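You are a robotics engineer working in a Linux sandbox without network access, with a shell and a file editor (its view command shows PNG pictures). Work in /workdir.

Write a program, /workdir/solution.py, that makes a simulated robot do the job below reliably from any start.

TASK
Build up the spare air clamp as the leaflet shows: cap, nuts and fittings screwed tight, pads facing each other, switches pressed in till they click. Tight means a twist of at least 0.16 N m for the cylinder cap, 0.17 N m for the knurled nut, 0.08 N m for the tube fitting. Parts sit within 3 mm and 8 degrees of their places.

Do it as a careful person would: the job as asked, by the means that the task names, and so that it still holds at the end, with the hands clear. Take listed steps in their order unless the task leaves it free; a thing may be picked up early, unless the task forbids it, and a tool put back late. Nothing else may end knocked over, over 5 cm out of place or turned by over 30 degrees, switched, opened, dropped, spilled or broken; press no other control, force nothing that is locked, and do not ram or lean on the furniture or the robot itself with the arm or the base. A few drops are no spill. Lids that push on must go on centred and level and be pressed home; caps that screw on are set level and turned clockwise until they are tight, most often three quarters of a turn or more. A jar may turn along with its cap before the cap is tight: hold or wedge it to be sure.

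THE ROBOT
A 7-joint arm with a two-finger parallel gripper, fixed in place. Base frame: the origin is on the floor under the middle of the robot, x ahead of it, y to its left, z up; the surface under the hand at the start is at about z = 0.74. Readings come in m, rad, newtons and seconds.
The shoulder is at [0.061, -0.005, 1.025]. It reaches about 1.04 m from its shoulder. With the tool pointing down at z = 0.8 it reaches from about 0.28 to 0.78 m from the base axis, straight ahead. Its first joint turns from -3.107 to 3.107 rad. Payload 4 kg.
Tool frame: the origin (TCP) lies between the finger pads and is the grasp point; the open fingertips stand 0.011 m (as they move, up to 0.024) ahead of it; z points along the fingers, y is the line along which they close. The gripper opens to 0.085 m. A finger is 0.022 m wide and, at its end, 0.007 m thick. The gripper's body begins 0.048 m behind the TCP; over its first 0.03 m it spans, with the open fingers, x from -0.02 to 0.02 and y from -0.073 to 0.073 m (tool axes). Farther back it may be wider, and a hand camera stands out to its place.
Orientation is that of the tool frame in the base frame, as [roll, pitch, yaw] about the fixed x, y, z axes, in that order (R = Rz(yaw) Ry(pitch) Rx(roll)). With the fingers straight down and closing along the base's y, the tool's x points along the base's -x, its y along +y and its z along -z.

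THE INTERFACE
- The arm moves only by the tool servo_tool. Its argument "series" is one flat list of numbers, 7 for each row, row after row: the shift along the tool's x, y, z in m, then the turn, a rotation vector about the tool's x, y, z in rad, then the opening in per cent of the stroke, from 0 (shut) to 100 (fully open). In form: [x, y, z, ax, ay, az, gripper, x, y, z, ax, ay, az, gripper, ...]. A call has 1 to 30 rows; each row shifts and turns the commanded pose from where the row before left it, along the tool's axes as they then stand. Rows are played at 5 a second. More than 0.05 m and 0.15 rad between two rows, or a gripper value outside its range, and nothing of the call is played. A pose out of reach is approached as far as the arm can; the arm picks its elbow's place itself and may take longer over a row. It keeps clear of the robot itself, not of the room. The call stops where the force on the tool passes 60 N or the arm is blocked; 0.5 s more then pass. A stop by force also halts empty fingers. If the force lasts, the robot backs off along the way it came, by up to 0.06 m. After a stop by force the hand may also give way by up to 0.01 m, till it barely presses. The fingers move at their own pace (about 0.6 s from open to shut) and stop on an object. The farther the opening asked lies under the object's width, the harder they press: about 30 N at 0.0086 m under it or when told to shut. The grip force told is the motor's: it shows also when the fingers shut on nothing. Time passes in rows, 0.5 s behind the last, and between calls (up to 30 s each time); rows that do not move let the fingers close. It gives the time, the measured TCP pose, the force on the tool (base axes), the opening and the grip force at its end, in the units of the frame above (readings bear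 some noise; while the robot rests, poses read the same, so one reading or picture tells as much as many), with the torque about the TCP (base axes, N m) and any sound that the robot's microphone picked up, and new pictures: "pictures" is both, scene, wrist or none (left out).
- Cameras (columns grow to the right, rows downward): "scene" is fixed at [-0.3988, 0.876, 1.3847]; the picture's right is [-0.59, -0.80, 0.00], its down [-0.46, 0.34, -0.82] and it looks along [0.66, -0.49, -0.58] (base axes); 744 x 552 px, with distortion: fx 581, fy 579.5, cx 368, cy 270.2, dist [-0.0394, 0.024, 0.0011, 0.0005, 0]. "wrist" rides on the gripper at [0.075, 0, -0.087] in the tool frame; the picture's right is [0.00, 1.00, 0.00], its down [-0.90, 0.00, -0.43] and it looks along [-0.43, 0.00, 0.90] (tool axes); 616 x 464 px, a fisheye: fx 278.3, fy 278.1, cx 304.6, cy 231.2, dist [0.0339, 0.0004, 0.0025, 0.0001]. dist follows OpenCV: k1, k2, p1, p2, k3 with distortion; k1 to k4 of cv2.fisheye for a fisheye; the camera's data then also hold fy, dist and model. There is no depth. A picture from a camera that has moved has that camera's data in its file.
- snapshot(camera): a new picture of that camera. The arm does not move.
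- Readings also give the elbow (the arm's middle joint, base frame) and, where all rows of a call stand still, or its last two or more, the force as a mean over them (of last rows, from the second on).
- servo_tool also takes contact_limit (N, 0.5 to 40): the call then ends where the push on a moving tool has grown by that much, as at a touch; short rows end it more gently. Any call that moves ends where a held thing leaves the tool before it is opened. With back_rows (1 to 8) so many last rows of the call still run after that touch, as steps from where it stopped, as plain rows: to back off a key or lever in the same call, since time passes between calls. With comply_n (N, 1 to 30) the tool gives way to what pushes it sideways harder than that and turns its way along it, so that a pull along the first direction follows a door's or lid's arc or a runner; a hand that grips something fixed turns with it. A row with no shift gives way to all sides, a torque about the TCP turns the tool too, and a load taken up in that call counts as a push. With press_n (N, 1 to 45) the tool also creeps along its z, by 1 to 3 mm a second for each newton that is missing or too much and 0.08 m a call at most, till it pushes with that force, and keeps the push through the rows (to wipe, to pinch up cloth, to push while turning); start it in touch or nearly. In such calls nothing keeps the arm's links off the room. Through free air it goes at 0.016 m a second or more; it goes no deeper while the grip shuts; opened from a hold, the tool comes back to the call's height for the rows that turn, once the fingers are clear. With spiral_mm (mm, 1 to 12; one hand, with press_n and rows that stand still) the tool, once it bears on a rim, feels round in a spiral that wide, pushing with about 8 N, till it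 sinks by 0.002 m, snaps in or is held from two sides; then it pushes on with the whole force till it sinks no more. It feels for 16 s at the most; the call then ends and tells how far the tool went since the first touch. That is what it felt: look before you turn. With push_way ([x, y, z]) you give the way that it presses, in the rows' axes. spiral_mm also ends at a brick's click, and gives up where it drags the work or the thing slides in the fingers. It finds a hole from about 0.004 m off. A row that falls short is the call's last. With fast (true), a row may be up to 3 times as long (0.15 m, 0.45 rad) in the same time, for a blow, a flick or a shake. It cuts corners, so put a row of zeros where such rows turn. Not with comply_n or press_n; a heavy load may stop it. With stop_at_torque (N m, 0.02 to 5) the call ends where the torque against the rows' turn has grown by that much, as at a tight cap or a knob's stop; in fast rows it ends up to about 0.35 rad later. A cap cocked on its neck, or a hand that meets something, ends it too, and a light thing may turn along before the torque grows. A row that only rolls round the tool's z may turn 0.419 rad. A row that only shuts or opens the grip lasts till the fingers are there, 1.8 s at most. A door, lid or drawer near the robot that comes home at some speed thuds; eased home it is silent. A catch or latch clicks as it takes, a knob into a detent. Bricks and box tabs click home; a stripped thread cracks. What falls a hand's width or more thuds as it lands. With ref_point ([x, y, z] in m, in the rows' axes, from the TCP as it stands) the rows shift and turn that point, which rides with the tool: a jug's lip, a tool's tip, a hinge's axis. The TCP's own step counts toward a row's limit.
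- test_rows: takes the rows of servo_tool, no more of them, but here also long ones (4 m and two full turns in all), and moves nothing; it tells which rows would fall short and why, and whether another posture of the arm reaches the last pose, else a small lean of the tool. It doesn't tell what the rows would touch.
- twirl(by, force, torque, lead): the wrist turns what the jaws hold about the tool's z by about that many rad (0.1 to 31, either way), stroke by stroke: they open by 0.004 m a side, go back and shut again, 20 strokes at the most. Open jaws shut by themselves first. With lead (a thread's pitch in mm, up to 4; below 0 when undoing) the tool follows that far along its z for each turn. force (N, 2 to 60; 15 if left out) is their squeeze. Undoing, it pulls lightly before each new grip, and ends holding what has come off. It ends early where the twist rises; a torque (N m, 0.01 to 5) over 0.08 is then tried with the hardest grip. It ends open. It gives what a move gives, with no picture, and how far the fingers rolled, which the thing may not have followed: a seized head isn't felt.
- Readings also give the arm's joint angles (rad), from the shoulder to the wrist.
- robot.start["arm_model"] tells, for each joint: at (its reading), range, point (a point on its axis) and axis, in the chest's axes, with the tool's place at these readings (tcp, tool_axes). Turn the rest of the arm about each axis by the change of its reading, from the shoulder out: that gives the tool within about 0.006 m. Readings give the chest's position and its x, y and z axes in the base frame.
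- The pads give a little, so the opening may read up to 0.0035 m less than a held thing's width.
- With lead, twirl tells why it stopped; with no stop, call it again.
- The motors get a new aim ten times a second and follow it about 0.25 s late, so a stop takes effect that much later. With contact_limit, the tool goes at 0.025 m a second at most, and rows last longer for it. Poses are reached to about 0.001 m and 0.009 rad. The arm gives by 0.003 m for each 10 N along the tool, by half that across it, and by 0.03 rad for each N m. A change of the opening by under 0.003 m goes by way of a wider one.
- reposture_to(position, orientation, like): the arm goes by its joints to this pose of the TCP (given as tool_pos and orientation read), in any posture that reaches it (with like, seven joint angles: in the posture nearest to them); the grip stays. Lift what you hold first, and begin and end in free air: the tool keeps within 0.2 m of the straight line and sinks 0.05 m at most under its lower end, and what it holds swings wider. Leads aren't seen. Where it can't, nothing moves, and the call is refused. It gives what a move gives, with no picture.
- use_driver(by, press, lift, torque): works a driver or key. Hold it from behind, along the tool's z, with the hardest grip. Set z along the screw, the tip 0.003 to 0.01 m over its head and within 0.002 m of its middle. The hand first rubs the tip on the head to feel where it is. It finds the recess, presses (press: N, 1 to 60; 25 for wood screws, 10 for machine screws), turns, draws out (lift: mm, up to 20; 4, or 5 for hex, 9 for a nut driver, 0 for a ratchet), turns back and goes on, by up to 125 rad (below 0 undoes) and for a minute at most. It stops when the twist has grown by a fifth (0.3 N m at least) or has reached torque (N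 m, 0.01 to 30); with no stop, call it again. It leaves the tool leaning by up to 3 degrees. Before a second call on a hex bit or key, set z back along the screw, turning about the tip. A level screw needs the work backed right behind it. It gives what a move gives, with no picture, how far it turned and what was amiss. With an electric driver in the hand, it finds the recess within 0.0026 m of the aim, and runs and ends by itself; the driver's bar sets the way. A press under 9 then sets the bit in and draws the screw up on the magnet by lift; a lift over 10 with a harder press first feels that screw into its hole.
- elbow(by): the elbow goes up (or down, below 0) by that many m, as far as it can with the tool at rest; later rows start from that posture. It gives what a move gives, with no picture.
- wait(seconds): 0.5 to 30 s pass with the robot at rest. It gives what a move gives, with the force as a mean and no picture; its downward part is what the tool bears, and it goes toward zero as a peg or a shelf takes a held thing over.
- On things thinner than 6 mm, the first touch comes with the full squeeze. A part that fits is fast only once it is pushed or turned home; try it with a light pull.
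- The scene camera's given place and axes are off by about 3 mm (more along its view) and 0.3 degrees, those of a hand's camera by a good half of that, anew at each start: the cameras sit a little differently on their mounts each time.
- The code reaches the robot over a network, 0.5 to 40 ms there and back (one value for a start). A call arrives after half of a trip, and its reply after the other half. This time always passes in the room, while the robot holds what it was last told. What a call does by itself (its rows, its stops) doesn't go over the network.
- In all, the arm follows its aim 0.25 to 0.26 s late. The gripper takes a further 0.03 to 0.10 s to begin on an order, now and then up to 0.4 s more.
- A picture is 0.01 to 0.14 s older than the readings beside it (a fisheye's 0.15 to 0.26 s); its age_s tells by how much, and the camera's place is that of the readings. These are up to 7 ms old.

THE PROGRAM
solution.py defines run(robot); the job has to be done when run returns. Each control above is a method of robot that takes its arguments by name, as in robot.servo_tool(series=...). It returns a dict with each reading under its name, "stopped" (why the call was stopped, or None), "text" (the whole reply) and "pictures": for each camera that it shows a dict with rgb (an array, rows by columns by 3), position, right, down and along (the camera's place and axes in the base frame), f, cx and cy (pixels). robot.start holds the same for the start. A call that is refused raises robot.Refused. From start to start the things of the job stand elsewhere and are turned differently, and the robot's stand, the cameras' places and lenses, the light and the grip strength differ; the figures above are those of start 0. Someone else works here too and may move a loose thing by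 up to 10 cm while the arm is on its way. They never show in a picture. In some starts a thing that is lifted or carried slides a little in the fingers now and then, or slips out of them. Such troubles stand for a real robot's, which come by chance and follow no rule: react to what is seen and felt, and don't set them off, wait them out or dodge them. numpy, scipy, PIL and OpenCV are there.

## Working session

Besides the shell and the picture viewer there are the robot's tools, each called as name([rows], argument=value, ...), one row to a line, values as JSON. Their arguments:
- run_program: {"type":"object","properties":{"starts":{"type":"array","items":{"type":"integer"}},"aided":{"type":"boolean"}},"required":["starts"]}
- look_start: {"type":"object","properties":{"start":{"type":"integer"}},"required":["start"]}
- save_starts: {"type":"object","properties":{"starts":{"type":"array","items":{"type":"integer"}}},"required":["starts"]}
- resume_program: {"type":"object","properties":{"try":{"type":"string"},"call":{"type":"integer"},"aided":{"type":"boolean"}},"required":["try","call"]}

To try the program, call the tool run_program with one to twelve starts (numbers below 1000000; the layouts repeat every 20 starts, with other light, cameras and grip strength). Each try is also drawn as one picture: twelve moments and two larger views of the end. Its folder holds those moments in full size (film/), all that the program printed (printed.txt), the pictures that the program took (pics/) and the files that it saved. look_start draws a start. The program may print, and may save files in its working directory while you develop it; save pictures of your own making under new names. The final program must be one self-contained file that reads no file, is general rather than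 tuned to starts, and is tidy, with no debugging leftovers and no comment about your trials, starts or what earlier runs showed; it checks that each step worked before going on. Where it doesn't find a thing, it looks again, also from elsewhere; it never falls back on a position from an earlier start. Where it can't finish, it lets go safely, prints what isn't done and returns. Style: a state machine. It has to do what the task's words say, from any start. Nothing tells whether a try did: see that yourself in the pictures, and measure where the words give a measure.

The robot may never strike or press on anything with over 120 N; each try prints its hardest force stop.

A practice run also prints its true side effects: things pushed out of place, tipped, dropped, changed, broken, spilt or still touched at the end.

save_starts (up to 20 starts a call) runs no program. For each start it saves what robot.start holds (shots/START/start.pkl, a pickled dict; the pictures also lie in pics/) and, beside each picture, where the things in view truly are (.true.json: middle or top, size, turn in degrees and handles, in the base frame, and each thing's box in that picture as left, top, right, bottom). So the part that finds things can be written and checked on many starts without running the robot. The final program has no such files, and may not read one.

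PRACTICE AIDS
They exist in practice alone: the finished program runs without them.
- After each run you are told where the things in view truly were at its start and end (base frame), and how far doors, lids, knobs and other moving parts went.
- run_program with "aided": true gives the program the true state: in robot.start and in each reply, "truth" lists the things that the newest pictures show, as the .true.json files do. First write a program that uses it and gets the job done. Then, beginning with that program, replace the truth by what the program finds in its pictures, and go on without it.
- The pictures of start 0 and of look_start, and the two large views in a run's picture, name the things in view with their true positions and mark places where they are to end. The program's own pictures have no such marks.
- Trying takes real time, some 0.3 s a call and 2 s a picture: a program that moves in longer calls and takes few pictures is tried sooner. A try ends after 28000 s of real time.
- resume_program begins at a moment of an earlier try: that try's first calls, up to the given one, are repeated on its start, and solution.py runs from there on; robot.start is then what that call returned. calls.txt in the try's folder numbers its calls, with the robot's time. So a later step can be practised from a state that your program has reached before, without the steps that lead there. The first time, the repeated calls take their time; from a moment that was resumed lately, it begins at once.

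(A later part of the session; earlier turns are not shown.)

```bash
cd /workdir; grep '^wall' runs/00[5-8]*/printed.txt; cut -c1-420 runs/005*/printed.txt
```

```text
runs/005_start0/printed.txt:wall 18:56:42
runs/005_start0/printed.txt:wall 18:57:56
runs/005_start19/printed.txt:wall 18:56:43
runs/005_start19/printed.txt:wall 18:57:59
runs/005_start4/printed.txt:wall 18:56:43
runs/005_start4/printed.txt:wall 18:57:58
runs/005_start5/printed.txt:wall 18:56:42
runs/005_start5/printed.txt:wall 18:57:53
wall 18:56:42
go [-0.03  0.62  0.9 ] err mm [ 0.9 -1.   0.3] [-0.    0.   -0.01] None [1.477, 0.953, -0.606, 0.949, 0.497, 1.367, 1.454]
end t 3.6 [ 0.95 -1.05  0.3 ] [-3.138, 0.004, -2.861] [-0.2, 0.8, 1.0] [-0.01, 0.01, 0.0] 0.0851 0.0 None wall 2.7
   cam [ 75.35   0.27 -87.4 ] [-0.4291, 0.0019, 0.9033] wall 5.0
wait t 4.7 [ 1.15 -1.75  0.  ] [3.141, 0.002, -2.86] [0.5, 1.0, 0.1] [-0.04, 0.01, 0.02] 0.0851 0.1 None wall 5.9
wait t 5.7 [ 1.15 -1.75  0.  ] [-3.14, 0.002, -2.86] [-0.1, 0.2, -0.1] [0.01, -0.03, -0.01] 0.0851 0.0 None wall 6.9
wait t 6.7 [ 1.15 -1.75  0.  ] [-3.14, 0.002, -2.86] [0.7, 0.1, -0.1] [0.02, -0.04, -0.02] 0.0851 0.2 None wall 8.7
   cam [ 75.07   0.29 -87.05] [-0.4302, 0.0022, 0.9027] wall 11.1
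zero t 7.5 [ 1.15 -1.75  0.  ] [-3.14, 0.002, -2.86] [0.0, 0.0, 0.8] [-0.01, 0.0, 0.01] 0.0851 0.1 None wall 12.0
zero t 8.3 [ 1.15 -1.75  0.  ] [-3.14, 0.002, -2.86] [-0.6, -0.1, 0.5] [0.01, -0.02, -0.02] 0.0851 0.1 None wall 12.8
zero t 9.0 [ 1.15 -1.75  0.  ] [-3.14, 0.002, -2.86] [-0.1, -1.2, 0.2] [0.0, 0.03, -0.03] 0.0851 0.1 None wall 13.6
step 0.0002 t 9.8 [ 1.15 -1.75  0.  ] [-3.14, 0.002, -2.86] [0.6, 0.0, 0.7] [0.04, -0.02, 0.03] 0.0851 0.1 None wall 14.4
step 0.0002 t 10.5 [ 1.15 -1.75  0.  ] [-3.14, 0.002, -2.86] [-0.1, 0.1, 0.2] [0.03, 0.01, 0.0] 0.0851 0.0 None wall 15.3
step 0.0002 t 11.3 [-0.05 -0.55 -0.9 ] [-3.14, 0.002, -2.86] [0.1, -0.5, -0.1] [0.01, 0.01, 0.03] 0.0851 0.1 None wall 16.1
step 0.0002 t 12.0 [-0.75 -0.05 -0.8 ] [3.141, 0.002, -2.86] [-1.1, -0.6, -0.5] [0.0, -0.02, 0.01] 0.0851 0.0 None wall 17.8
step 0.0002 t 12.8 [-0.65 -0.15 -1.  ] [-3.14, 0.002, -2.86] [-0.4, 0.3, -0.2] [0.0, 0.01, -0.01] 0.0851 0.1 None wall 18.6
step -0.0002 t 13.5 [-0.55 -0.15 -1.  ] [3.141, 0.002, -2.86] [-0.4, -0.9, 0.4] [0.0, -0.03, -0.03] 0.0851 0.0 None wall 19.4
step -0.0002 t 14.2 [-0.05  0.75  0.2 ] [3.141, 0.002, -2.86] [0.3, -0.8, 0.0] [-0.02, -0.02, 0.0] 0.0851 0.0 None wall 20.0
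step -0.0002 t 15.0 [-0.05  0.75  0.2 ] [3.141, 0.002, -2.86] [0.3, 0.2, -0.2] [0.03, 0.03, -0.01] 0.0851 0.1 None wall 20.6
step -0.0002 t 15.7 [-0.05  0.75  0.2 ] [3.141, 0.002, -2.86] [0.1, 0.6, -0.1] [-0.01, 0.01, -0.01] 0.0851 0.1 None wall 21.3
step -0.0002 t 16.5 [0.05 0.75 0.2 ] [-3.14, 0.002, -2.86] [-0.5, 0.1, 0.4] [-0.01, 0.02, -0.02] 0.0851 0.1 None wall 21.9
step 0.001 t 17.2 [-0.65 -0.25  0.1 ] [-3.14, 0.002, -2.86] [0.0, -0.4, 0.3] [0.0, 0.0, -0.02] 0.0851 0.1 None wall 23.2
step 0.001 t 18.0 [-2.15 -0.15 -0.7 ] [3.141, 0.002, -2.86] [-0.7, -0.5, -0.3] [0.03, 0.0, -0.01] 0.0851 0.0 None wall 23.8
step -0.001 t 18.7 [-0.35 -0.15 -0.6 ] [3.141, 0.002, -2.86] [0.3, 0.7, -0.6] [-0.03, 0.01, -0.01] 0.0851 0.0 None wall 24.5
step -0.001 t 19.5 [ 0.35 -0.75 -1.1 ] [-3.14, 0.002, -2.86] [0.1, 0.7, -0.1] [0.0, 0.0, -0.01] 0.0851 0.0 None wall 25.2
turn 0.003 t 20.2 [ 0.25 -0.65 -0.9 ] [3.141, 0.002, -2.86] [-0.4, 1.0, -0.6] [0.0, 0.01, 0.0] 0.0851 0.0 None wall 25.8
turn 0.003 t 20.9 [ 0.65 -0.25 -1.  ] [-3.141, -0.007, -2.858] [-0.4, -0.3, -0.6] [0.0, 0.01, 0.03] 0.0851 0.1 None wall 26.4
turn 0.003 t 21.7 [ 0.25 -0.15 -0.4 ] [3.141, -0.005, -2.859] [0.7, -0.4, 0.1] [0.0, 0.02, 0.0] 0.0851 0.1 None wall 27.0
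turn -0.003 t 22.4 [ 0.25 -0.15 -0.5 ] [-3.141, -0.007, -2.859] [-0.4, 0.2, -0.5] [0.01, -0.03, -0.01] 0.0851 0.0 None wall 28.2
turn -0.003 t 23.2 [ 0.35 -0.15 -0.4 ] [-3.141, -0.007, -2.859] [0.3, 0.7, 0.0] [0.02, -0.01, -0.04] 0.0851 0.1 None wall 28.7
turn -0.003 t 23.9 [ 0.25 -0.15 -0.4 ] [-3.141, -0.007, -2.859] [0.4, 0.2, -0.9] [0.0, -0.02, -0.04] 0.0851 0.1 None wall 29.4
out t 25.3 [-76.65 -26.75  -1.5 ] [-3.14, 0.002, -2.859] [0.3, -0.7, 0.1] [0.02, -0.01, -0.01] 0.0851 0.0 None wall 30.5
back t 26.6 [ 1.15 -2.85 -0.4 ] [-3.138, 0.002, -2.859] [0.1, 0.7, 0.0] [-0.01, 0.0, 0.02] 0.0851 0.1 None wall 31.3
   cam [ 75.33   0.37 -87.05] [-0.4296, 0.0023, 0.9031] wall 33.2
out t 28.0 [-75.55 -24.55   1.2 ] [-3.14, 0.002, -2.859] [0.9, -0.2, 0.2] [0.03, 0.01, -0.02] 0.0851 0.1 None wall 34.5
back t 29.5 [ 1.45 -0.85  2.2 ] [-3.14, 0.002, -2.859] [0.1, 0.3, -0.1] [0.02, -0.01, 0.01] 0.0851 0.3 None wall 36.3
   cam [ 75.26   0.42 -87.05] [-0.4302, 0.0012, 0.9027] wall 38.3
go [-0.03  0.62  0.77] err mm [-3.3  2.7 -2.9] [ 0.   -0.    0.01] None [1.48, 1.103, -0.557, 1.072, 0.553, 1.101, 1.408]
g 100 t 31.8 [-3.05  2.35 28.3 ] [3.14, -0.004, -2.85] [0.4, -0.7, 0.1] [-0.02, 0.02, -0.02] 0.0851 0.1 None wall 40.3
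touch t 36.8 [-0.95  1.45 10.8 ] [3.142, -0.002, -2.85] [0.1, -1.3, 0.8] [-0.03, -0.01, 0.0] 0.0851 0.0 stopped in row 22: the force on the tool changed by as much as was asked; the commanded pose now lies on the row's line, as far along as the tool got wall 43.1
t: 36.8 | stopped in row 22: the force on the tool changed by as much as was asked; the commanded pose now lies on the row's line, as far along as the tool got
wait t 37.8 [-0.95  1.45 10.9 ] [3.14, -0.002, -2.85] [1.3, -0.7, 0.3] [-0.01, -0.02, 0.01] 0.0851 0.3 None wall 44.5
push 2 t 39.1 [-0.95  1.55 10.8 ] [3.142, -0.002, -2.85] [0.3, -0.1, 3.9] [-0.09, -0.04, 0.0] 0.0851 0.2 None wall 45.7
push 2 t 40.5 [-0.95  1.55 10.7 ] [3.142, 0.0, -2.852] [0.8, 0.2, 4.6] [-0.12, -0.06, 0.07] 0.0851 0.7 None wall 47.1
go [-0.03  0.62  0.77] err mm [-0.5 -1.  -3.1] [ 0.01 -0.01  0.  ] None [1.47, 1.094, -0.557, 1.098, 0.553, 1.084, 1.401]
g 60 t 42.9 [-0.45 -1.15 28.8 ] [3.138, -0.005, -2.855] [-0.2, 0.1, 0.0] [-0.01, 0.01, -0.01] 0.0509 0.1 None wall 49.1
touch t 45.6 [-0.85 -0.55 20.9 ] [3.14, -0.005, -2.855] [-0.5, 1.1, 1.2] [-0.04, -0.04, 0.01] 0.0509 0.3 stopped in row 11: the force on the tool changed by as much as was asked; the commanded pose now lies on the row's line, as far along as the tool got wall 52.1
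t: 45.6 | stopped in row 11: the force on the tool changed by as much as was asked; the commanded pose now lies on the row's line, as far along as the tool got
wait t 46.6 [-0.95 -0.45 21.  ] [3.138, -0.005, -2.855] [0.5, 0.1, 0.3] [0.0, 0.0, 0.03] 0.0509 0.1 None wall 53.1
push 2 t 48.0 [-0.95 -0.25 20.8 ] [3.138, -0.003, -2.855] [0.1, 0.0, 2.6] [-0.11, -0.02, -0.01] 0.0518 0.7 None wall 54.1
push 2 t 49.3 [-1.05 -0.05 20.7 ] [3.14, 0.0, -2.857] [0.6, 0.3, 5.6] [-0.14, -0.07, 0.01] 0.0518 1.4 None wall 56.0
go [-0.03  0.62  0.77] err mm [ 0.4 -0.8 -3.8] [-0.  0.  0.] None [1.473, 1.096, -0.553, 1.093, 0.555, 1.091, 1.4]
g 30 t 51.7 [ 0.45 -0.85 28.3 ] [-3.141, 0.0, -2.856] [-0.4, 0.4, -0.7] [0.01, 0.02, -0.01] 0.0258 0.1 None wall 57.9
touch t 53.4 [ 0.45 -0.75 23.6 ] [-3.141, 0.0, -2.856] [0.4, -0.5, 1.1] [-0.04, -0.02, -0.02] 0.0258 0.1 stopped in row 6: the force on the tool changed by as much as was asked; the commanded pose now lies on the row's line, as far along as the tool got wall 59.3
t: 53.4 | stopped in row 6: the force on the tool changed by as much as was asked; the commanded pose now lies on the row's line, as far along as the tool got
wait t 54.5 [ 0.55 -0.75 23.6 ] [-3.141, 0.0, -2.856] [-1.0, -0.4, 0.9] [-0.01, 0.0, -0.02] 0.0258 0.1 None wall 60.9
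push 2 t 55.8 [ 0.45 -0.75 23.6 ] [-3.141, 0.0, -2.857] [-0.2, -0.6, 4.0] [-0.03, -0.02, 0.02] 0.0258 0.3 None wall 62.1
push 2 t 57.2 [ 0.45 -0.65 23.6 ] [-3.141, 0.0, -2.857] [-0.4, -2.0, 5.7] [-0.07, 0.0, -0.01] 0.0259 0.3 None wall 63.1
go [-0.03  0.62  0.77] err mm [-1.  -1.1 -4.2] [-0.  0.  0.] None [1.475, 1.096, -0.553, 1.094, 0.555, 1.089, 1.398]
g 0 t 59.0 [-0.65 -1.15 27.9 ] [-3.141, 0.0, -2.857] [-0.4, -0.5, 0.1] [-0.06, 0.01, 0.01] 0.0 23.9 None wall 64.8
touch t 61.2 [ 0.45  0.25 23.8 ] [-3.141, 0.0, -2.857] [1.1, 0.1, 0.1] [-0.02, 0.0, -0.02] 0.0 23.9 stopped in row 8: the force on the tool changed by as much as was asked; the commanded pose now lies on the row's line, as far along as the tool got wall 67.2
t: 61.2 | stopped in row 8: the force on the tool changed by as much as was asked; the commanded pose now lies on the row's line, as far along as the tool got
wait t 62.2 [ 0.25  0.25 23.8 ] [-3.141, 0.0, -2.857] [1.0, 0.1, 0.1] [-0.02, -0.01, 0.0] 0.0 24.7 None wall 68.0
push 2 t 63.5 [ 0.25  0.25 23.8 ] [-3.141, 0.0, -2.857] [-0.9, -1.4, 2.7] [-0.02, -0.03, -0.02] 0.0 23.8 None wall 69.1
push 2 t 64.9 [ 0.05  0.55 23.7 ] [-3.141, 0.002, -2.857] [2.0, -3.9, 6.8] [-0.08, -0.02, 0.04] 0.0 24.4 None wall 70.5
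go [-0.03  0.62  0.86] err mm [-0.7 -0.  -5.9] [ 0. -0. -0.] None [1.471, 0.995, -0.588, 1.018, 0.511, 1.258, 1.436]
{'stopped': None, 'text': 'would fall short: row 1 (row 1: joint 7 at its end (1 is at the shoulder); short by 0.002 m and 1.047 rad; another posture of the arm reaches the last pose)', 'would fall short': 'row 1 (row 1: joint 7 at its end (1 is at the shoulder); short by 0.002 m and 1.047 rad; another posture of the arm reaches the last pose)', 'truth': [{'name': 'brass piston', 'centre': [0.108, 0.402, 0.765], 'siz
{'stopped': None, 'text': 'every row is in reach', 'every row is in reach': '', 'truth': [{'name': 'brass piston', 'centre': [0.108, 0.402, 0.765], 'size': [0.031, 0.031, 0.05], 'yaw': 49.0, 'tilt': 0, 'foot_top_z': [0.74, 0.79]}, {'name': 'piston spring', 'centre': [0.125, 0.657, 0.747], 'size': [0.018, 0.018, 0.015], 'yaw': -126.0, 'tilt': 0, 'foot_top_z': [0.74, 0.755]}, {'name': 'clamp jaw', 'centre': [0.062, 0.7
wall 18:57:56
wall 18:56:43
go [0.37 0.51 0.9 ] err mm [-2.4 -1.6  0. ] [ 0. -0. -0.] None [0.719, 0.887, -0.681, 1.134, 0.532, 1.286, 1.288]
end t 3.2 [-2.4 -1.6  0. ] [3.14, -0.002, 2.641] [-0.5, -0.9, -0.1] [0.02, 0.02, 0.0] 0.0855 0.2 None wall 2.8
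   cam [ 75.99   0.38 -87.05] [-0.4318, 0.0004, 0.9019] wall 5.3
wait t 4.3 [-2.5 -1.5 -0.1] [3.14, -0.002, 2.641] [0.4, 0.3, -0.2] [-0.01, 0.02, -0.01] 0.0855 0.0 None wall 6.3
wait t 5.3 [-2.5 -1.5 -0.1] [3.14, -0.002, 2.641] [-0.3, -0.7, 0.5] [-0.01, 0.03, 0.01] 0.0855 0.2 None wall 7.4
wait t 6.3 [-2.5 -1.6 -0.1] [3.14, -0.002, 2.641] [0.4, 0.4, 0.3] [0.0, 0.01, 0.01] 0.0855 0.1 None wall 9.2
   cam [ 75.99   0.38 -87.05] [-0.432, 0.0002, 0.9019] wall 11.7
zero t 7.9 [-3.2 -0.6 -1. ] [3.14, 0.0, 2.641] [0.7, 0.3, 0.2] [0.04, 0.0, -0.01] 0.0855 0.0 None wall 13.0
zero t 8.7 [-3.1 -0.7 -1. ] [3.14, -0.002, 2.641] [0.4, -0.1, 0.0] [-0.01, -0.01, 0.03] 0.0855 0.1 None wall 13.8
zero t 9.4 [-3.1 -0.7 -0.9] [3.14, -0.002, 2.641] [0.8, 0.1, -0.4] [0.0, 0.0, -0.03] 0.0855 0.1 None wall 14.6
step 0.0002 t 10.2 [-2.4 -0.1 -1. ] [3.14, -0.002, 2.641] [-0.8, 0.6, 0.4] [0.02, -0.02, 0.0] 0.0855 0.1 None wall 15.4
step 0.0002 t 10.9 [-2.4  0.  -1.1] [3.14, -0.002, 2.641] [-0.2, 0.7, -0.5] [0.03, 0.01, 0.0] 0.0855 0.0 None wall 16.2
step 0.0002 t 11.6 [-1.4  0.4 -1. ] [3.14, -0.002, 2.641] [-0.3, -0.7, 0.5] [-0.03, -0.02, -0.01] 0.0855 0.0 None wall 18.0
step 0.0002 t 12.4 [-1.4  0.4 -1.1] [3.14, -0.002, 2.641] [-0.1, -0.7, -0.5] [-0.02, -0.02, 0.01] 0.0855 0.0 None wall 18.7
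step 0.0002 t 13.1 [-1.4  0.4 -1. ] [3.14, 0.0, 2.641] [0.4, -0.1, -0.6] [-0.02, 0.01, 0.01] 0.0855 0.0 None wall 19.4
step -0.0002 t 13.9 [-1.4  0.4 -1. ] [3.14, -0.002, 2.641] [0.3, 0.5, -0.1] [0.03, 0.0, 0.0] 0.0855 0.2 None wall 20.0
step -0.0002 t 14.6 [-1.5  0.6 -0.1] [3.14, -0.002, 2.641] [-1.1, -0.6, 0.0] [-0.03, -0.01, 0.01] 0.0855 0.1 None wall 20.6
step -0.0002 t 15.4 [-1.5  0.6 -0.1] [3.14, 0.0, 2.641] [-0.8, 0.0, 0.2] [-0.01, 0.0, 0.01] 0.0855 0.0 None wall 21.2
step -0.0002 t 16.1 [-0.8  1.3  0.3] [3.14, -0.002, 2.641] [-0.2, -0.4, -0.1] [0.0, 0.01, 0.02] 0.0855 0.0 None wall 22.0
step -0.0002 t 16.9 [0.  0.3 0. ] [3.14, -0.002, 2.641] [0.1, -0.3, -0.5] [0.01, -0.04, 0.0] 0.0855 0.0 None wall 23.4
step 0.001 t 17.6 [-1.7  0.7  0.1] [3.14, 0.0, 2.641] [0.0, 0.3, -0.5] [0.0, -0.02, 0.06] 0.0855 0.1 None wall 24.0
step 0.001 t 18.4 [-2.3  1.5 -0.9] [3.14, -0.002, 2.641] [-0.5, 0.0, 0.0] [-0.01, -0.03, 0.03] 0.0855 0.1 None wall 24.8
step -0.001 t 19.1 [-0.9  1.1  0.3] [3.14, -0.002, 2.641] [-0.3, 1.0, 1.0] [-0.03, 0.01, 0.01] 0.0855 0.2 None wall 25.5
step -0.001 t 19.9 [0.8 0.8 0.5] [3.138, 0.0, 2.641] [0.5, 0.0, 0.0] [0.01, 0.04, -0.03] 0.0855 0.0 None wall 26.3
turn 0.003 t 20.6 [ 0.7  0.3 -0.2] [3.14, -0.002, 2.641] [-0.3, 0.5, -0.8] [-0.03, -0.01, 0.01] 0.0855 0.1 None wall 27.0
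turn 0.003 t 21.4 [ 0.7  0.4 -0.1] [3.14, -0.002, 2.641] [-0.3, -0.8, 0.9] [0.05, 0.01, 0.0] 0.0855 0.0 None wall 27.7
turn 0.003 t 22.1 [ 0.4 -0.1 -0.1] [-3.141, -0.009, 2.642] [-0.3, 0.3, -0.4] [0.02, -0.01, 0.0] 0.0855 0.1 None wall 29.0
turn -0.003 t 22.9 [ 0.4 -0.1 -0.1] [-3.141, -0.009, 2.642] [-1.1, 0.3, 0.3] [0.01, -0.02, 0.0] 0.0855 0.0 None wall 29.7
turn -0.003 t 23.6 [ 0.4 -0.1 -0.1] [-3.141, -0.009, 2.642] [-0.2, 0.2, -0.5] [0.02, -0.02, -0.02] 0.0855 0.1 None wall 30.2
turn -0.003 t 24.4 [0.3 0.2 0. ] [-3.138, 0.0, 2.642] [-0.2, 0.2, 0.1] [0.01, 0.01, 0.0] 0.0855 0.1 None wall 30.7
out t 25.7 [-70.2  37.6   0. ] [-3.138, 0.0, 2.642] [-0.3, -0.3, 0.8] [0.02, 0.03, 0.01] 0.0855 0.0 None wall 31.8
back t 27.1 [-0.4  0.  -0.9] [-3.138, 0.0, 2.642] [0.4, -1.0, -1.0] [0.01, 0.03, 0.01] 0.0855 0.1 None wall 32.8
   cam [ 75.48   0.42 -87.1 ] [-0.4304, -0.0002, 0.9026] wall 35.5
out t 28.5 [-70.3  39.1  -0.5] [-3.138, 0.0, 2.642] [-0.2, -1.6, -0.3] [0.01, 0.0, 0.03] 0.0855 0.1 None wall 36.5
back t 29.8 [ 2.3  1.4 -2. ] [-3.138, 0.0, 2.642] [1.1, -0.1, 0.6] [-0.02, -0.01, 0.0] 0.0855 0.0 None wall 37.6
   cam [ 75.73   0.05 -87.2 ] [-0.4304, 0.0001, 0.9026] wall 39.6
go [0.37 0.51 0.77] err mm [-2.1 -0.9  2.1] [-0.  0.  0.] None [0.733, 1.038, -0.611, 1.253, 0.613, 1.033, 1.223]
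g 100 t 32.2 [-2.4 -1.2 34.2] [-3.141, 0.0, 2.643] [-0.3, -0.4, 0.0] [0.01, -0.01, 0.02] 0.0855 0.0 None wall 41.4
touch t 37.8 [-2.4 -0.5 10.8] [-3.141, 0.0, 2.643] [0.4, 0.6, 0.3] [-0.01, -0.01, 0.0] 0.0855 0.2 stopped in row 25: the force on the tool changed by as much as was asked; the commanded pose now lies on the row's line, as far along as the tool got wall 46.0
t: 37.8 | stopped in row 25: the force on the tool changed by as much as was asked; the commanded pose now lies on the row's line, as far along as the tool got
wait t 38.8 [-2.4 -0.6 10.8] [-3.141, 0.0, 2.643] [-0.2, -0.3, -0.4] [0.0, -0.02, 0.03] 0.0855 0.1 None wall 47.7
push 2 t 40.2 [-2.4 -0.5 10.8] [-3.141, 0.0, 2.643] [0.0, -0.7, 3.9] [-0.02, 0.02, 0.0] 0.0855 0.4 None wall 48.9
push 2 t 41.5 [-2.4 -0.5 10.7] [-3.141, 0.0, 2.643] [-0.9, -1.4, 5.1] [-0.04, 0.03, 0.0] 0.0855 1.0 None wall 50.1
go [0.37 0.51 0.77] err mm [ 1.3 -0.7 -3.9] [ 0.01  0.   -0.01] None [0.735, 1.045, -0.6, 1.253, 0.618, 1.019, 1.216]
g 60 t 43.6 [ 1.3 -0.6 28.3] [3.136, 0.003, 2.636] [-0.3, -0.1, -0.1] [0.0, 0.01, 0.03] 0.0514 0.1 None wall 52.0
touch t 46.2 [ 0.3  0.1 20.8] [3.138, 0.003, 2.636] [1.0, -0.1, 1.0] [-0.05, 0.02, -0.03] 0.0514 0.1 stopped in row 10: the force on the tool changed by as much as was asked; the commanded pose now lies on the row's line, as far along as the tool got wall 54.8
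< truncated lines 126-177 >
....8
turn -0.003 t 23.6 [ 0.15  0.25 -0.3 ] [3.14, 0.002, -2.855] [-0.5, 0.4, -0.3] [-0.03, 0.02, 0.01] 0.0853 0.0 None wall 30.4
out t 24.9 [-76.85 -23.35  -0.2 ] [3.14, 0.002, -2.855] [0.7, 0.1, 0.4] [0.03, -0.01, 0.0] 0.0853 0.0 None wall 31.6
back t 26.2 [ 0.55 -0.45 -0.1 ] [3.14, 0.002, -2.857] [-0.4, 0.6, -0.6] [0.02, 0.02, -0.04] 0.0853 0.0 None wall 32.6
   cam [ 75.68   0.14 -87.25] [-0.4295, 0.0001, 0.9031] wall 35.2
out t 27.6 [-77.35 -23.65   0.7 ] [3.14, 0.002, -2.857] [-0.9, 0.3, 0.2] [0.0, -0.04, -0.01] 0.0853 0.1 None wall 36.2
back t 28.9 [ 0.25 -0.85  0.1 ] [3.14, 0.002, -2.857] [-1.0, 0.0, -0.7] [-0.02, 0.04, 0.01] 0.0853 0.1 None wall 37.1
   cam [ 75.56   0.52 -87.45] [-0.4293, 0.0002, 0.9032] wall 39.1
go [0.22 0.44 0.77] err mm [-0.5 -0.7  1.1] [-0. -0.  0.] None [0.855, 0.84, -0.583, 1.742, 0.634, 0.763, 1.667]
g 100 t 31.2 [-0.65 -0.95 32.8 ] [-3.138, -0.001, -2.857] [0.0, 0.3, 0.4] [0.02, 0.05, 0.0] 0.0853 0.0 None wall 41.0
touch t 36.5 [-0.45  0.05 11.  ] [-3.14, -0.001, -2.857] [0.4, -0.4, 1.0] [0.02, 0.01, 0.02] 0.0853 0.0 stopped in row 24: the force on the tool changed by as much as was asked; the commanded pose now lies on the row's line, as far along as the tool got wall 44.5
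t: 36.5 | stopped in row 24: the force on the tool changed by as much as was asked; the commanded pose now lies on the row's line, as far along as the tool got
wait t 37.6 [-0.45  0.15 11.  ] [-3.14, -0.001, -2.855] [0.2, -1.2, 0.4] [-0.01, 0.01, -0.01] 0.0853 0.1 None wall 46.2
push 2 t 38.9 [-0.45  0.35 10.7 ] [-3.14, -0.001, -2.855] [-0.4, -1.1, 3.9] [0.05, -0.01, -0.01] 0.0855 1.2 None wall 47.3
push 2 t 40.2 [-0.55  0.45 10.7 ] [-3.14, 0.0, -2.855] [-0.6, -1.5, 9.0] [0.04, 0.01, 0.01] 0.0855 1.2 None wall 48.7
go [0.22 0.44 0.77] err mm [-0.2  0.3 -4.3] [-0. -0.  0.] None [0.857, 0.848, -0.578, 1.745, 0.646, 0.745, 1.658]
g 60 t 42.6 [-0.05  0.15 27.6 ] [-3.141, -0.002, -2.855] [0.3, 0.0, 0.8] [0.01, 0.01, -0.01] 0.0509 0.0 None wall 50.7
touch t 45.0 [ 0.35 -0.05 20.9 ] [-3.141, -0.002, -2.855] [0.2, -0.1, 0.1] [0.02, 0.0, -0.03] 0.0509 0.0 stopped in row 9: the force on the tool changed by as much as was asked; the commanded pose now lies on the row's line, as far along as the tool got wall 53.4
t: 45.0 | stopped in row 9: the force on the tool changed by as much as was asked; the commanded pose now lies on the row's line, as far along as the tool got
wait t 46.0 [ 0.35  0.15 20.9 ] [-3.141, -0.002, -2.855] [-0.4, -0.9, 0.3] [-0.04, -0.02, -0.02] 0.0509 0.2 None wall 54.4
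push 2 t 47.3 [ 0.35  0.15 20.8 ] [-3.141, 0.0, -2.857] [-0.9, -1.0, 4.4] [-0.06, -0.01, 0.03] 0.0509 0.5 None wall 55.5
push 2 t 48.6 [ 0.35  0.15 20.8 ] [-3.141, 0.002, -2.857] [0.8, -0.4, 7.3] [-0.1, 0.03, -0.02] 0.0509 0.7 None wall 56.7
go [0.22 0.44 0.77] err mm [ 0.3 -1.3 -4.9] [-0.  0.  0.] None [0.855, 0.846, -0.576, 1.752, 0.651, 0.74, 1.653]
g 30 t 51.0 [ 0.35 -1.35 27.2 ] [-3.141, 0.002, -2.855] [-0.7, -0.9, 0.6] [0.01, -0.03, -0.04] 0.0261 0.0 None wall 59.3
touch t 52.9 [-0.15 -0.95 24.  ] [-3.141, 0.0, -2.855] [0.0, 0.2, -0.4] [0.01, 0.01, -0.01] 0.0261 0.0 stopped in row 7: the force on the tool changed by as much as was asked; the commanded pose now lies on the row's line, as far along as the tool got wall 60.7
t: 52.9 | stopped in row 7: the force on the tool changed by as much as was asked; the commanded pose now lies on the row's line, as far along as the tool got
wait t 53.9 [-0.05 -0.85 24.  ] [-3.141, 0.002, -2.855] [0.1, 0.7, 0.5] [-0.01, -0.03, 0.02] 0.0261 0.1 None wall 61.4
push 2 t 55.2 [-0.05 -0.85 24.  ] [-3.141, 0.002, -2.855] [-0.2, -1.9, 2.8] [-0.06, 0.03, 0.01] 0.0261 0.3 None wall 63.4
push 2 t 56.6 [-0.05 -0.75 23.9 ] [-3.141, 0.002, -2.855] [-0.5, -1.6, 7.8] [-0.1, 0.06, -0.03] 0.0261 0.1 None wall 64.5
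go [0.22 0.44 0.77] err mm [ 1.1  0.1 -3.3] [ 0.01 -0.01  0.  ] None [0.846, 0.85, -0.586, 1.745, 0.646, 0.747, 1.665]
g 0 t 58.4 [ 0.65 -0.05 28.3 ] [3.138, -0.007, -2.855] [-0.4, 0.1, 0.7] [-0.01, 0.0, -0.01] 0.0 34.7 None wall 66.3
touch t 60.1 [ 0.75  0.25 24.  ] [3.138, -0.007, -2.855] [-0.2, 0.6, -0.1] [0.02, -0.03, 0.0] 0.0 34.9 stopped in row 6: the force on the tool changed by as much as was asked; the commanded pose now lies on the row's line, as far along as the tool got wall 67.8
t: 60.1 | stopped in row 6: the force on the tool changed by as much as was asked; the commanded pose now lies on the row's line, as far along as the tool got
wait t 61.2 [-0.05  0.65 24.  ] [3.138, -0.007, -2.855] [0.7, 0.4, 0.9] [-0.04, 0.02, -0.03] 0.0 35.0 None wall 69.5
push 2 t 62.5 [-0.05  0.65 23.9 ] [3.138, -0.005, -2.855] [-0.3, -0.5, 3.2] [-0.01, -0.02, 0.0] 0.0 34.7 None wall 71.1
push 2 t 63.8 [-0.05  0.55 23.8 ] [3.138, -0.003, -2.855] [-0.6, -2.8, 8.3] [-0.05, -0.04, -0.04] 0.0 35.5 None wall 72.4
go [0.22 0.44 0.86] err mm [ 0.7 -0.  -3. ] [ 0. -0. -0.] None [0.777, 0.714, -0.7, 1.679, 0.536, 0.949, 1.751]
{'stopped': None, 'text': 'would fall short: row 1 (row 1: joint 6, 7 at its end (1 is at the shoulder); short by 0.002 m and 1.065 rad; another posture of the arm reaches the last pose)', 'would fall short': 'row 1 (row 1: joint 6, 7 at its end (1 is at the shoulder); short by 0.002 m and 1.065 rad; another posture of the arm reaches the last pose)', 'truth': [{'name': 'brass piston', 'centre': [0.315, 0.363, 0.765]
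{'stopped': None, 'text': 'every row is in reach', 'every row is in reach': '', 'truth': [{'name': 'brass piston', 'centre': [0.315, 0.363, 0.765], 'size': [0.031, 0.031, 0.05], 'yaw': 175.0, 'tilt': 0, 'foot_top_z': [0.74, 0.79]}, {'name': 'piston spring', 'centre': [0.624, 0.331, 0.747], 'size': [0.018, 0.018, 0.015], 'yaw': -3.0, 'tilt': 0, 'foot_top_z': [0.74, 0.755]}, {'name': 'clamp jaw', 'centre': [0.348, 0.50
wall 18:57:58
wall 18:56:42
go [0.35 0.32 0.9 ] err mm [-1.6  3.1 -0.6] [ 0. -0.  0.] None [0.7, 0.461, -0.188, 1.784, 0.103, 0.908, 2.496]
end t 1.2 [-1.57  3.07 -0.6 ] [-3.142, -0.002, -2.855] [0.3, 0.2, 0.5] [-0.03, 0.0, -0.04] 0.0851 0.1 None wall 1.1
   cam [ 75.36  -0.74 -87.15] [-0.4302, -0.0002, 0.9027] wall 3.2
wait t 2.2 [-1.47  2.67  0.1 ] [-3.142, 0.0, -2.855] [1.0, 0.2, 0.3] [0.02, -0.02, 0.03] 0.0851 0.0 None wall 4.0
wait t 3.2 [-1.47  2.67  0.1 ] [-3.142, 0.0, -2.855] [0.6, -0.4, 0.4] [0.02, 0.01, -0.02] 0.0851 0.0 None wall 4.9
wait t 4.2 [-1.47  2.67  0.1 ] [-3.142, 0.0, -2.855] [-0.2, 0.1, -0.2] [0.03, 0.0, 0.04] 0.0851 0.1 None wall 5.7
   cam [ 75.61  -0.41 -87.1 ] [-0.4311, -0.0006, 0.9023] wall 8.0
zero t 5.0 [-1.47  2.67  0.1 ] [-3.142, 0.0, -2.857] [-0.3, 0.2, -0.3] [-0.02, 0.05, 0.0] 0.0851 0.1 None wall 9.0
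zero t 5.7 [-1.47  2.67  0.1 ] [-3.142, 0.0, -2.855] [-0.2, -0.4, -0.3] [0.01, 0.01, 0.0] 0.0851 0.1 None wall 9.9
zero t 6.4 [-1.47  2.67  0.1 ] [-3.142, 0.0, -2.855] [-0.4, 0.7, -0.6] [-0.02, 0.0, 0.0] 0.0851 0.1 None wall 12.0
step 0.0002 t 7.1 [-1.67  1.57 -0.1 ] [-3.142, 0.0, -2.857] [0.4, -0.4, -0.5] [0.01, -0.01, 0.04] 0.0851 0.1 None wall 12.7
step 0.0002 t 7.8 [-0.67  0.47  0.2 ] [-3.142, 0.0, -2.857] [1.1, 0.1, 0.5] [0.01, -0.01, 0.03] 0.0851 0.1 None wall 13.5
step 0.0002 t 8.5 [-1.97  0.57  0.1 ] [-3.142, 0.0, -2.855] [-0.3, 0.9, 0.4] [-0.01, 0.03, 0.01] 0.0851 0.1 None wall 14.2
step 0.0002 t 9.2 [-1.87  0.57  0.2 ] [-3.142, 0.0, -2.857] [0.1, -0.3, 0.4] [0.03, 0.0, 0.0] 0.0851 0.1 None wall 15.0
step 0.0002 t 9.9 [-1.87  0.57  0.1 ] [-3.142, 0.0, -2.857] [0.0, 0.7, -1.0] [0.02, 0.01, 0.01] 0.0851 0.1 None wall 15.8
step -0.0002 t 10.7 [-0.77  0.57  0.1 ] [-3.142, 0.0, -2.857] [0.1, 0.3, -0.5] [0.01, -0.03, 0.01] 0.0851 0.0 None wall 16.6
step -0.0002 t 11.4 [0.13 0.37 0.1 ] [-3.142, 0.0, -2.857] [0.4, -0.5, -0.3] [-0.02, 0.01, 0.02] 0.0851 0.1 None wall 17.5
step -0.0002 t 12.1 [0.13 0.37 0.  ] [-3.142, 0.0, -2.857] [0.2, -0.4, -0.3] [-0.01, 0.03, 0.01] 0.0851 0.0 None wall 19.0
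step -0.0002 t 12.8 [0.13 0.37 0.1 ] [-3.142, 0.0, -2.857] [0.3, 1.0, -0.1] [0.01, 0.02, -0.01] 0.0851 0.1 None wall 19.6
step -0.0002 t 13.5 [0.13 0.37 0.1 ] [-3.142, 0.0, -2.857] [-0.9, -1.0, 0.3] [0.0, -0.01, 0.01] 0.0851 0.1 None wall 20.3
step 0.001 t 14.2 [-1.17 -0.03 -0.1 ] [-3.141, 0.002, -2.857] [0.8, 0.7, -0.1] [0.0, -0.02, -0.01] 0.0851 0.0 None wall 21.0
step 0.001 t 14.9 [-1.47 -1.23 -0.1 ] [-3.141, 0.0, -2.857] [0.1, 0.0, 0.0] [-0.03, -0.04, 0.04] 0.0851 0.1 None wall 21.7
step -0.001 t 15.6 [-0.27 -0.03 -0.1 ] [-3.141, 0.0, -2.857] [0.3, 0.0, 0.0] [-0.02, -0.02, -0.04] 0.0851 0.0 None wall 22.4
step -0.001 t 16.4 [ 0.03 -0.63  0.1 ] [-3.141, 0.0, -2.857] [0.4, -0.2, 0.6] [-0.03, -0.05, -0.01] 0.0851 0.0 None wall 23.0
turn 0.003 t 17.1 [-0.87  0.77 -0.1 ] [-3.141, 0.0, -2.856] [0.5, 1.4, 1.1] [0.0, 0.01, -0.02] 0.0851 0.1 None wall 23.6
turn 0.003 t 17.8 [-0.07 -0.53 -0.3 ] [3.138, -0.009, -2.857] [0.4, -0.2, -0.1] [-0.01, -0.02, -0.01] 0.0851 0.1 None wall 24.9
turn 0.003 t 18.5 [ 0.13 -0.63  0.7 ] [3.138, -0.007, -2.855] [-0.3, -0.4, -0.4] [0.05, 0.0, -0.03] 0.0851 0.1 None wall 25.5
turn -0.003 t 19.2 [ 0.23 -0.53  0.8 ] [3.138, -0.007, -2.857] [0.5, -0.4, 0.7] [0.02, 0.02, -0.01] 0.0851 0.1 None wall 26.0
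turn -0.003 t 19.9 [ 0.23 -0.53 -0.2 ] [3.138, -0.007, -2.855] [-0.8, -0.2, -0.5] [-0.03, 0.0, 0.01] 0.0851 0.1 None wall 26.7
turn -0.003 t 20.6 [ 0.13 -0.53 -0.2 ] [3.141, 0.0, -2.856] [1.0, -1.1, 0.3] [0.01, -0.01, 0.0] 0.0851 0.1 None wall 27.4
out t 21.9 [-75.57 -23.83   0.1 ] [3.141, 0.0, -2.857] [-0.2, -1.2, 0.6] [-0.01, 0.01, -0.01] 0.0851 0.1 None wall 28.3
back t 23.3 [1.03 0.37 3.6 ] [3.141, 0.0, -2.856] [0.0, 0.5, 0.3] [-0.01, 0.01, -0.02] 0.0851 0.0 None wall 29.1
   cam [ 75.43  -0.21 -87.2 ] [-0.4306, -0.001, 0.9025] wall 31.3
out t 24.6 [-74.87 -18.03   2.7 ] [3.141, 0.002, -2.856] [-0.2, 0.4, 0.6] [-0.03, 0.01, 0.01] 0.0851 0.0 None wall 32.3
back t 25.9 [-0.17  1.97  0.5 ] [3.141, 0.0, -2.856] [-0.4, -1.1, 0.5] [-0.01, 0.02, 0.01] 0.0851 0.2 None wall 33.3
   cam [ 75.59  -0.06 -87.4 ] [-0.4311, -0.0005, 0.9023] wall 35.6
go [0.35 0.32 0.77] err mm [ 0.3 -1.7 -0.2] [ 0. -0.  0.] None [0.731, 0.691, -0.133, 1.915, 0.164, 0.546, 2.452]
g 100 t 28.2 [ 0.23 -1.73 32.1 ] [3.141, 0.0, -2.856] [0.5, -0.1, 0.3] [-0.01, -0.03, -0.03] 0.0851 0.0 None wall 37.5
touch t 33.6 [ 0.23 -0.83 10.9 ] [3.141, 0.0, -2.857] [0.5, -1.1, 0.7] [-0.03, -0.01, -0.02] 0.0851 0.2 stopped in row 25: the force on the tool changed by as much as was asked; the commanded pose now lies on the row's line, as far along as the tool got wall 40.8
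t: 33.6 | stopped in row 25: the force on the tool changed by as much as was asked; the commanded pose now lies on the row's line, as far along as the tool got
wait t 34.6 [ 1.23 -2.13 10.8 ] [3.141, 0.0, -2.857] [-0.1, -0.4, -0.3] [-0.03, 0.0, -0.04] 0.0851 0.1 None wall 42.3
push 2 t 35.9 [ 1.23 -2.03 10.7 ] [3.141, 0.0, -2.857] [-0.5, 0.2, 3.8] [-0.04, 0.05, 0.01] 0.0851 0.9 None wall 43.3
push 2 t 37.2 [ 1.23 -2.03 10.6 ] [3.141, 0.002, -2.857] [-1.9, -2.3, 8.4] [-0.05, 0.03, 0.0] 0.0857 0.4 None wall 44.3
go [0.35 0.32 0.77] err mm [ 0.8  0.6 -4.1] [ 0. -0.  0.] None [0.73, 0.703, -0.143, 1.911, 0.178, 0.541, 2.436]
g 60 t 39.5 [ 0.83  0.57 27.9 ] [3.141, 0.0, -2.856] [0.2, 0.4, 0.2] [0.02, -0.04, -0.02] 0.0511 0.0 None wall 46.2
touch t 41.8 [-1.07 -0.03 20.6 ] [3.141, 0.0, -2.856] [0.9, 0.2, -0.6] [-0.01, -0.02, 0.0] 0.0511 0.1 stopped in row 9: the force on the tool changed by as much as was asked; the commanded pose now lies on the row's line, as far along as the tool got wall 48.7
t: 41.8 | stopped in row 9: the force on the tool changed by as much as was asked; the commanded pose now lies on the row's line, as far along as the tool got
wait t 42.8 [-1.07  0.07 20.6 ] [3.141, 0.0, -2.856] [0.0, 0.3, 0.9] [0.01, -0.02, 0.0] 0.0511 0.0 None wall 49.7
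push 2 t 44.1 [-1.07  0.07 20.6 ] [3.141, 0.0, -2.856] [-0.5, 0.0, 2.2] [0.0, -0.01, 0.01] 0.0511 0.3 None wall 50.8
push 2 t 45.4 [-1.07  0.07 20.5 ] [3.141, 0.0, -2.856] [-0.4, -1.2, 7.8] [-0.08, 0.02, -0.02] 0.0511 0.7 None wall 51.9
go [0.35 0.32 0.77] err mm [ 0.7  0.7 -2.6] [ 0. -0.  0.] None [0.724, 0.7, -0.148, 1.909, 0.185, 0.545, 2.431]
g 30 t 47.8 [ 0.73  0.67 29.3 ] [3.141, 0.0, -2.856] [-0.2, 0.0, 0.1] [-0.01, 0.0, -0.01] 0.0254 0.1 None wall 54.9
touch t 49.5 [-0.07  0.27 23.7 ] [3.141, 0.0, -2.856] [-0.2, 0.5, 0.1] [-0.02, -0.02, 0.0] 0.0254 0.1 stopped in row 6: the force on the tool changed by as much as was asked; the commanded pose now lies on the row's line, as far along as the tool got wall 56.6
t: 49.5 | stopped in row 6: the force on the tool changed by as much as was asked; the commanded pose now lies on the row's line, as far along as the tool got
wait t 50.5 [-0.07  0.17 23.7 ] [3.141, 0.0, -2.856] [-0.1, 0.3, 0.5] [-0.02, 0.03, -0.02] 0.0254 0.1 None wall 57.5
push 2 t 51.8 [-0.07  0.27 23.7 ] [3.141, 0.0, -2.856] [-1.0, -0.4, 4.1] [-0.01, -0.01, 0.0] 0.0254 0.3 None wall 59.4
push 2 t 53.1 [-0.07  0.27 23.7 ] [3.14, 0.0, -2.853] [-2.5, 0.0, 9.5] [-0.05, 0.07, -0.03] 0.0254 0.0 None wall 60.6
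go [0.35 0.32 0.77] err mm [ 0.   0.3 -5. ] [-0.01 -0.    0.  ] None [0.731, 0.707, -0.147, 1.906, 0.194, 0.548, 2.421]
g 0 t 55.5 [ 0.13  0.27 27.1 ] [-3.135, -0.003, -2.854] [0.2, 0.2, 0.0] [-0.02, -0.03, 0.02] 0.0 24.9 None wall 62.6
touch t 57.3 [-0.37  0.27 23.8 ] [-3.135, -0.003, -2.854] [-0.2, 0.4, -0.2] [-0.01, 0.0, -0.02] 0.0 24.0 stopped in row 7: the force on the tool changed by as much as was asked; the commanded pose now lies on the row's line, as far along as the tool got wall 64.2
t: 57.3 | stopped in row 7: the force on the tool changed by as much as was asked; the commanded pose now lies on the row's line, as far along as the tool got
wait t 58.3 [-0.17  0.27 23.8 ] [-3.135, -0.003, -2.854] [0.8, 0.0, 0.1] [0.02, 0.02, 0.01] 0.0 24.4 None wall 65.8
push 2 t 59.6 [-0.17  0.27 23.8 ] [-3.135, -0.001, -2.854] [-0.6, -1.8, 4.4] [0.01, 0.01, 0.02] 0.0 24.5 None wall 67.1
push 2 t 61.0 [-0.17  0.27 23.7 ] [-3.135, -0.001, -2.854] [-3.4, -1.5, 8.8] [0.0, 0.02, -0.02] 0.0 24.8 None wall 68.2
go [0.35 0.32 0.86] err mm [-1.5 -0.5 -2.6] [ 0. -0. -0.] None [0.677, 0.531, -0.223, 1.841, 0.166, 0.792, 2.442]
{'stopped': None, 'text': 'would fall short: row 1 (row 1: joint 6, 7 at its end (1 is at the shoulder); short by 0.001 m and 1.326 rad; another posture of the arm reaches the last pose)', 'would fall short': 'row 1 (row 1: joint 6, 7 at its end (1 is at the shoulder); short by 0.001 m and 1.326 rad; another posture of the arm reaches the last pose)', 'truth': [{'name': 'brass piston', 'centre': [0.123, 0.556, 0.765]
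{'stopped': None, 'text': 'every row is in reach', 'every row is in reach': '', 'truth': [{'name': 'brass piston', 'centre': [0.123, 0.556, 0.765], 'size': [0.031, 0.031, 0.05], 'yaw': -44.0, 'tilt': 0, 'foot_top_z': [0.74, 0.79]}, {'name': 'piston spring', 'centre': [0.06, 0.571, 0.747], 'size': [0.018, 0.018, 0.015], 'yaw': -154.0, 'tilt': 0, 'foot_top_z': [0.74, 0.755]}, {'name': 'clamp jaw', 'centre': [0.147, 0.7
wall 18:57:53
```

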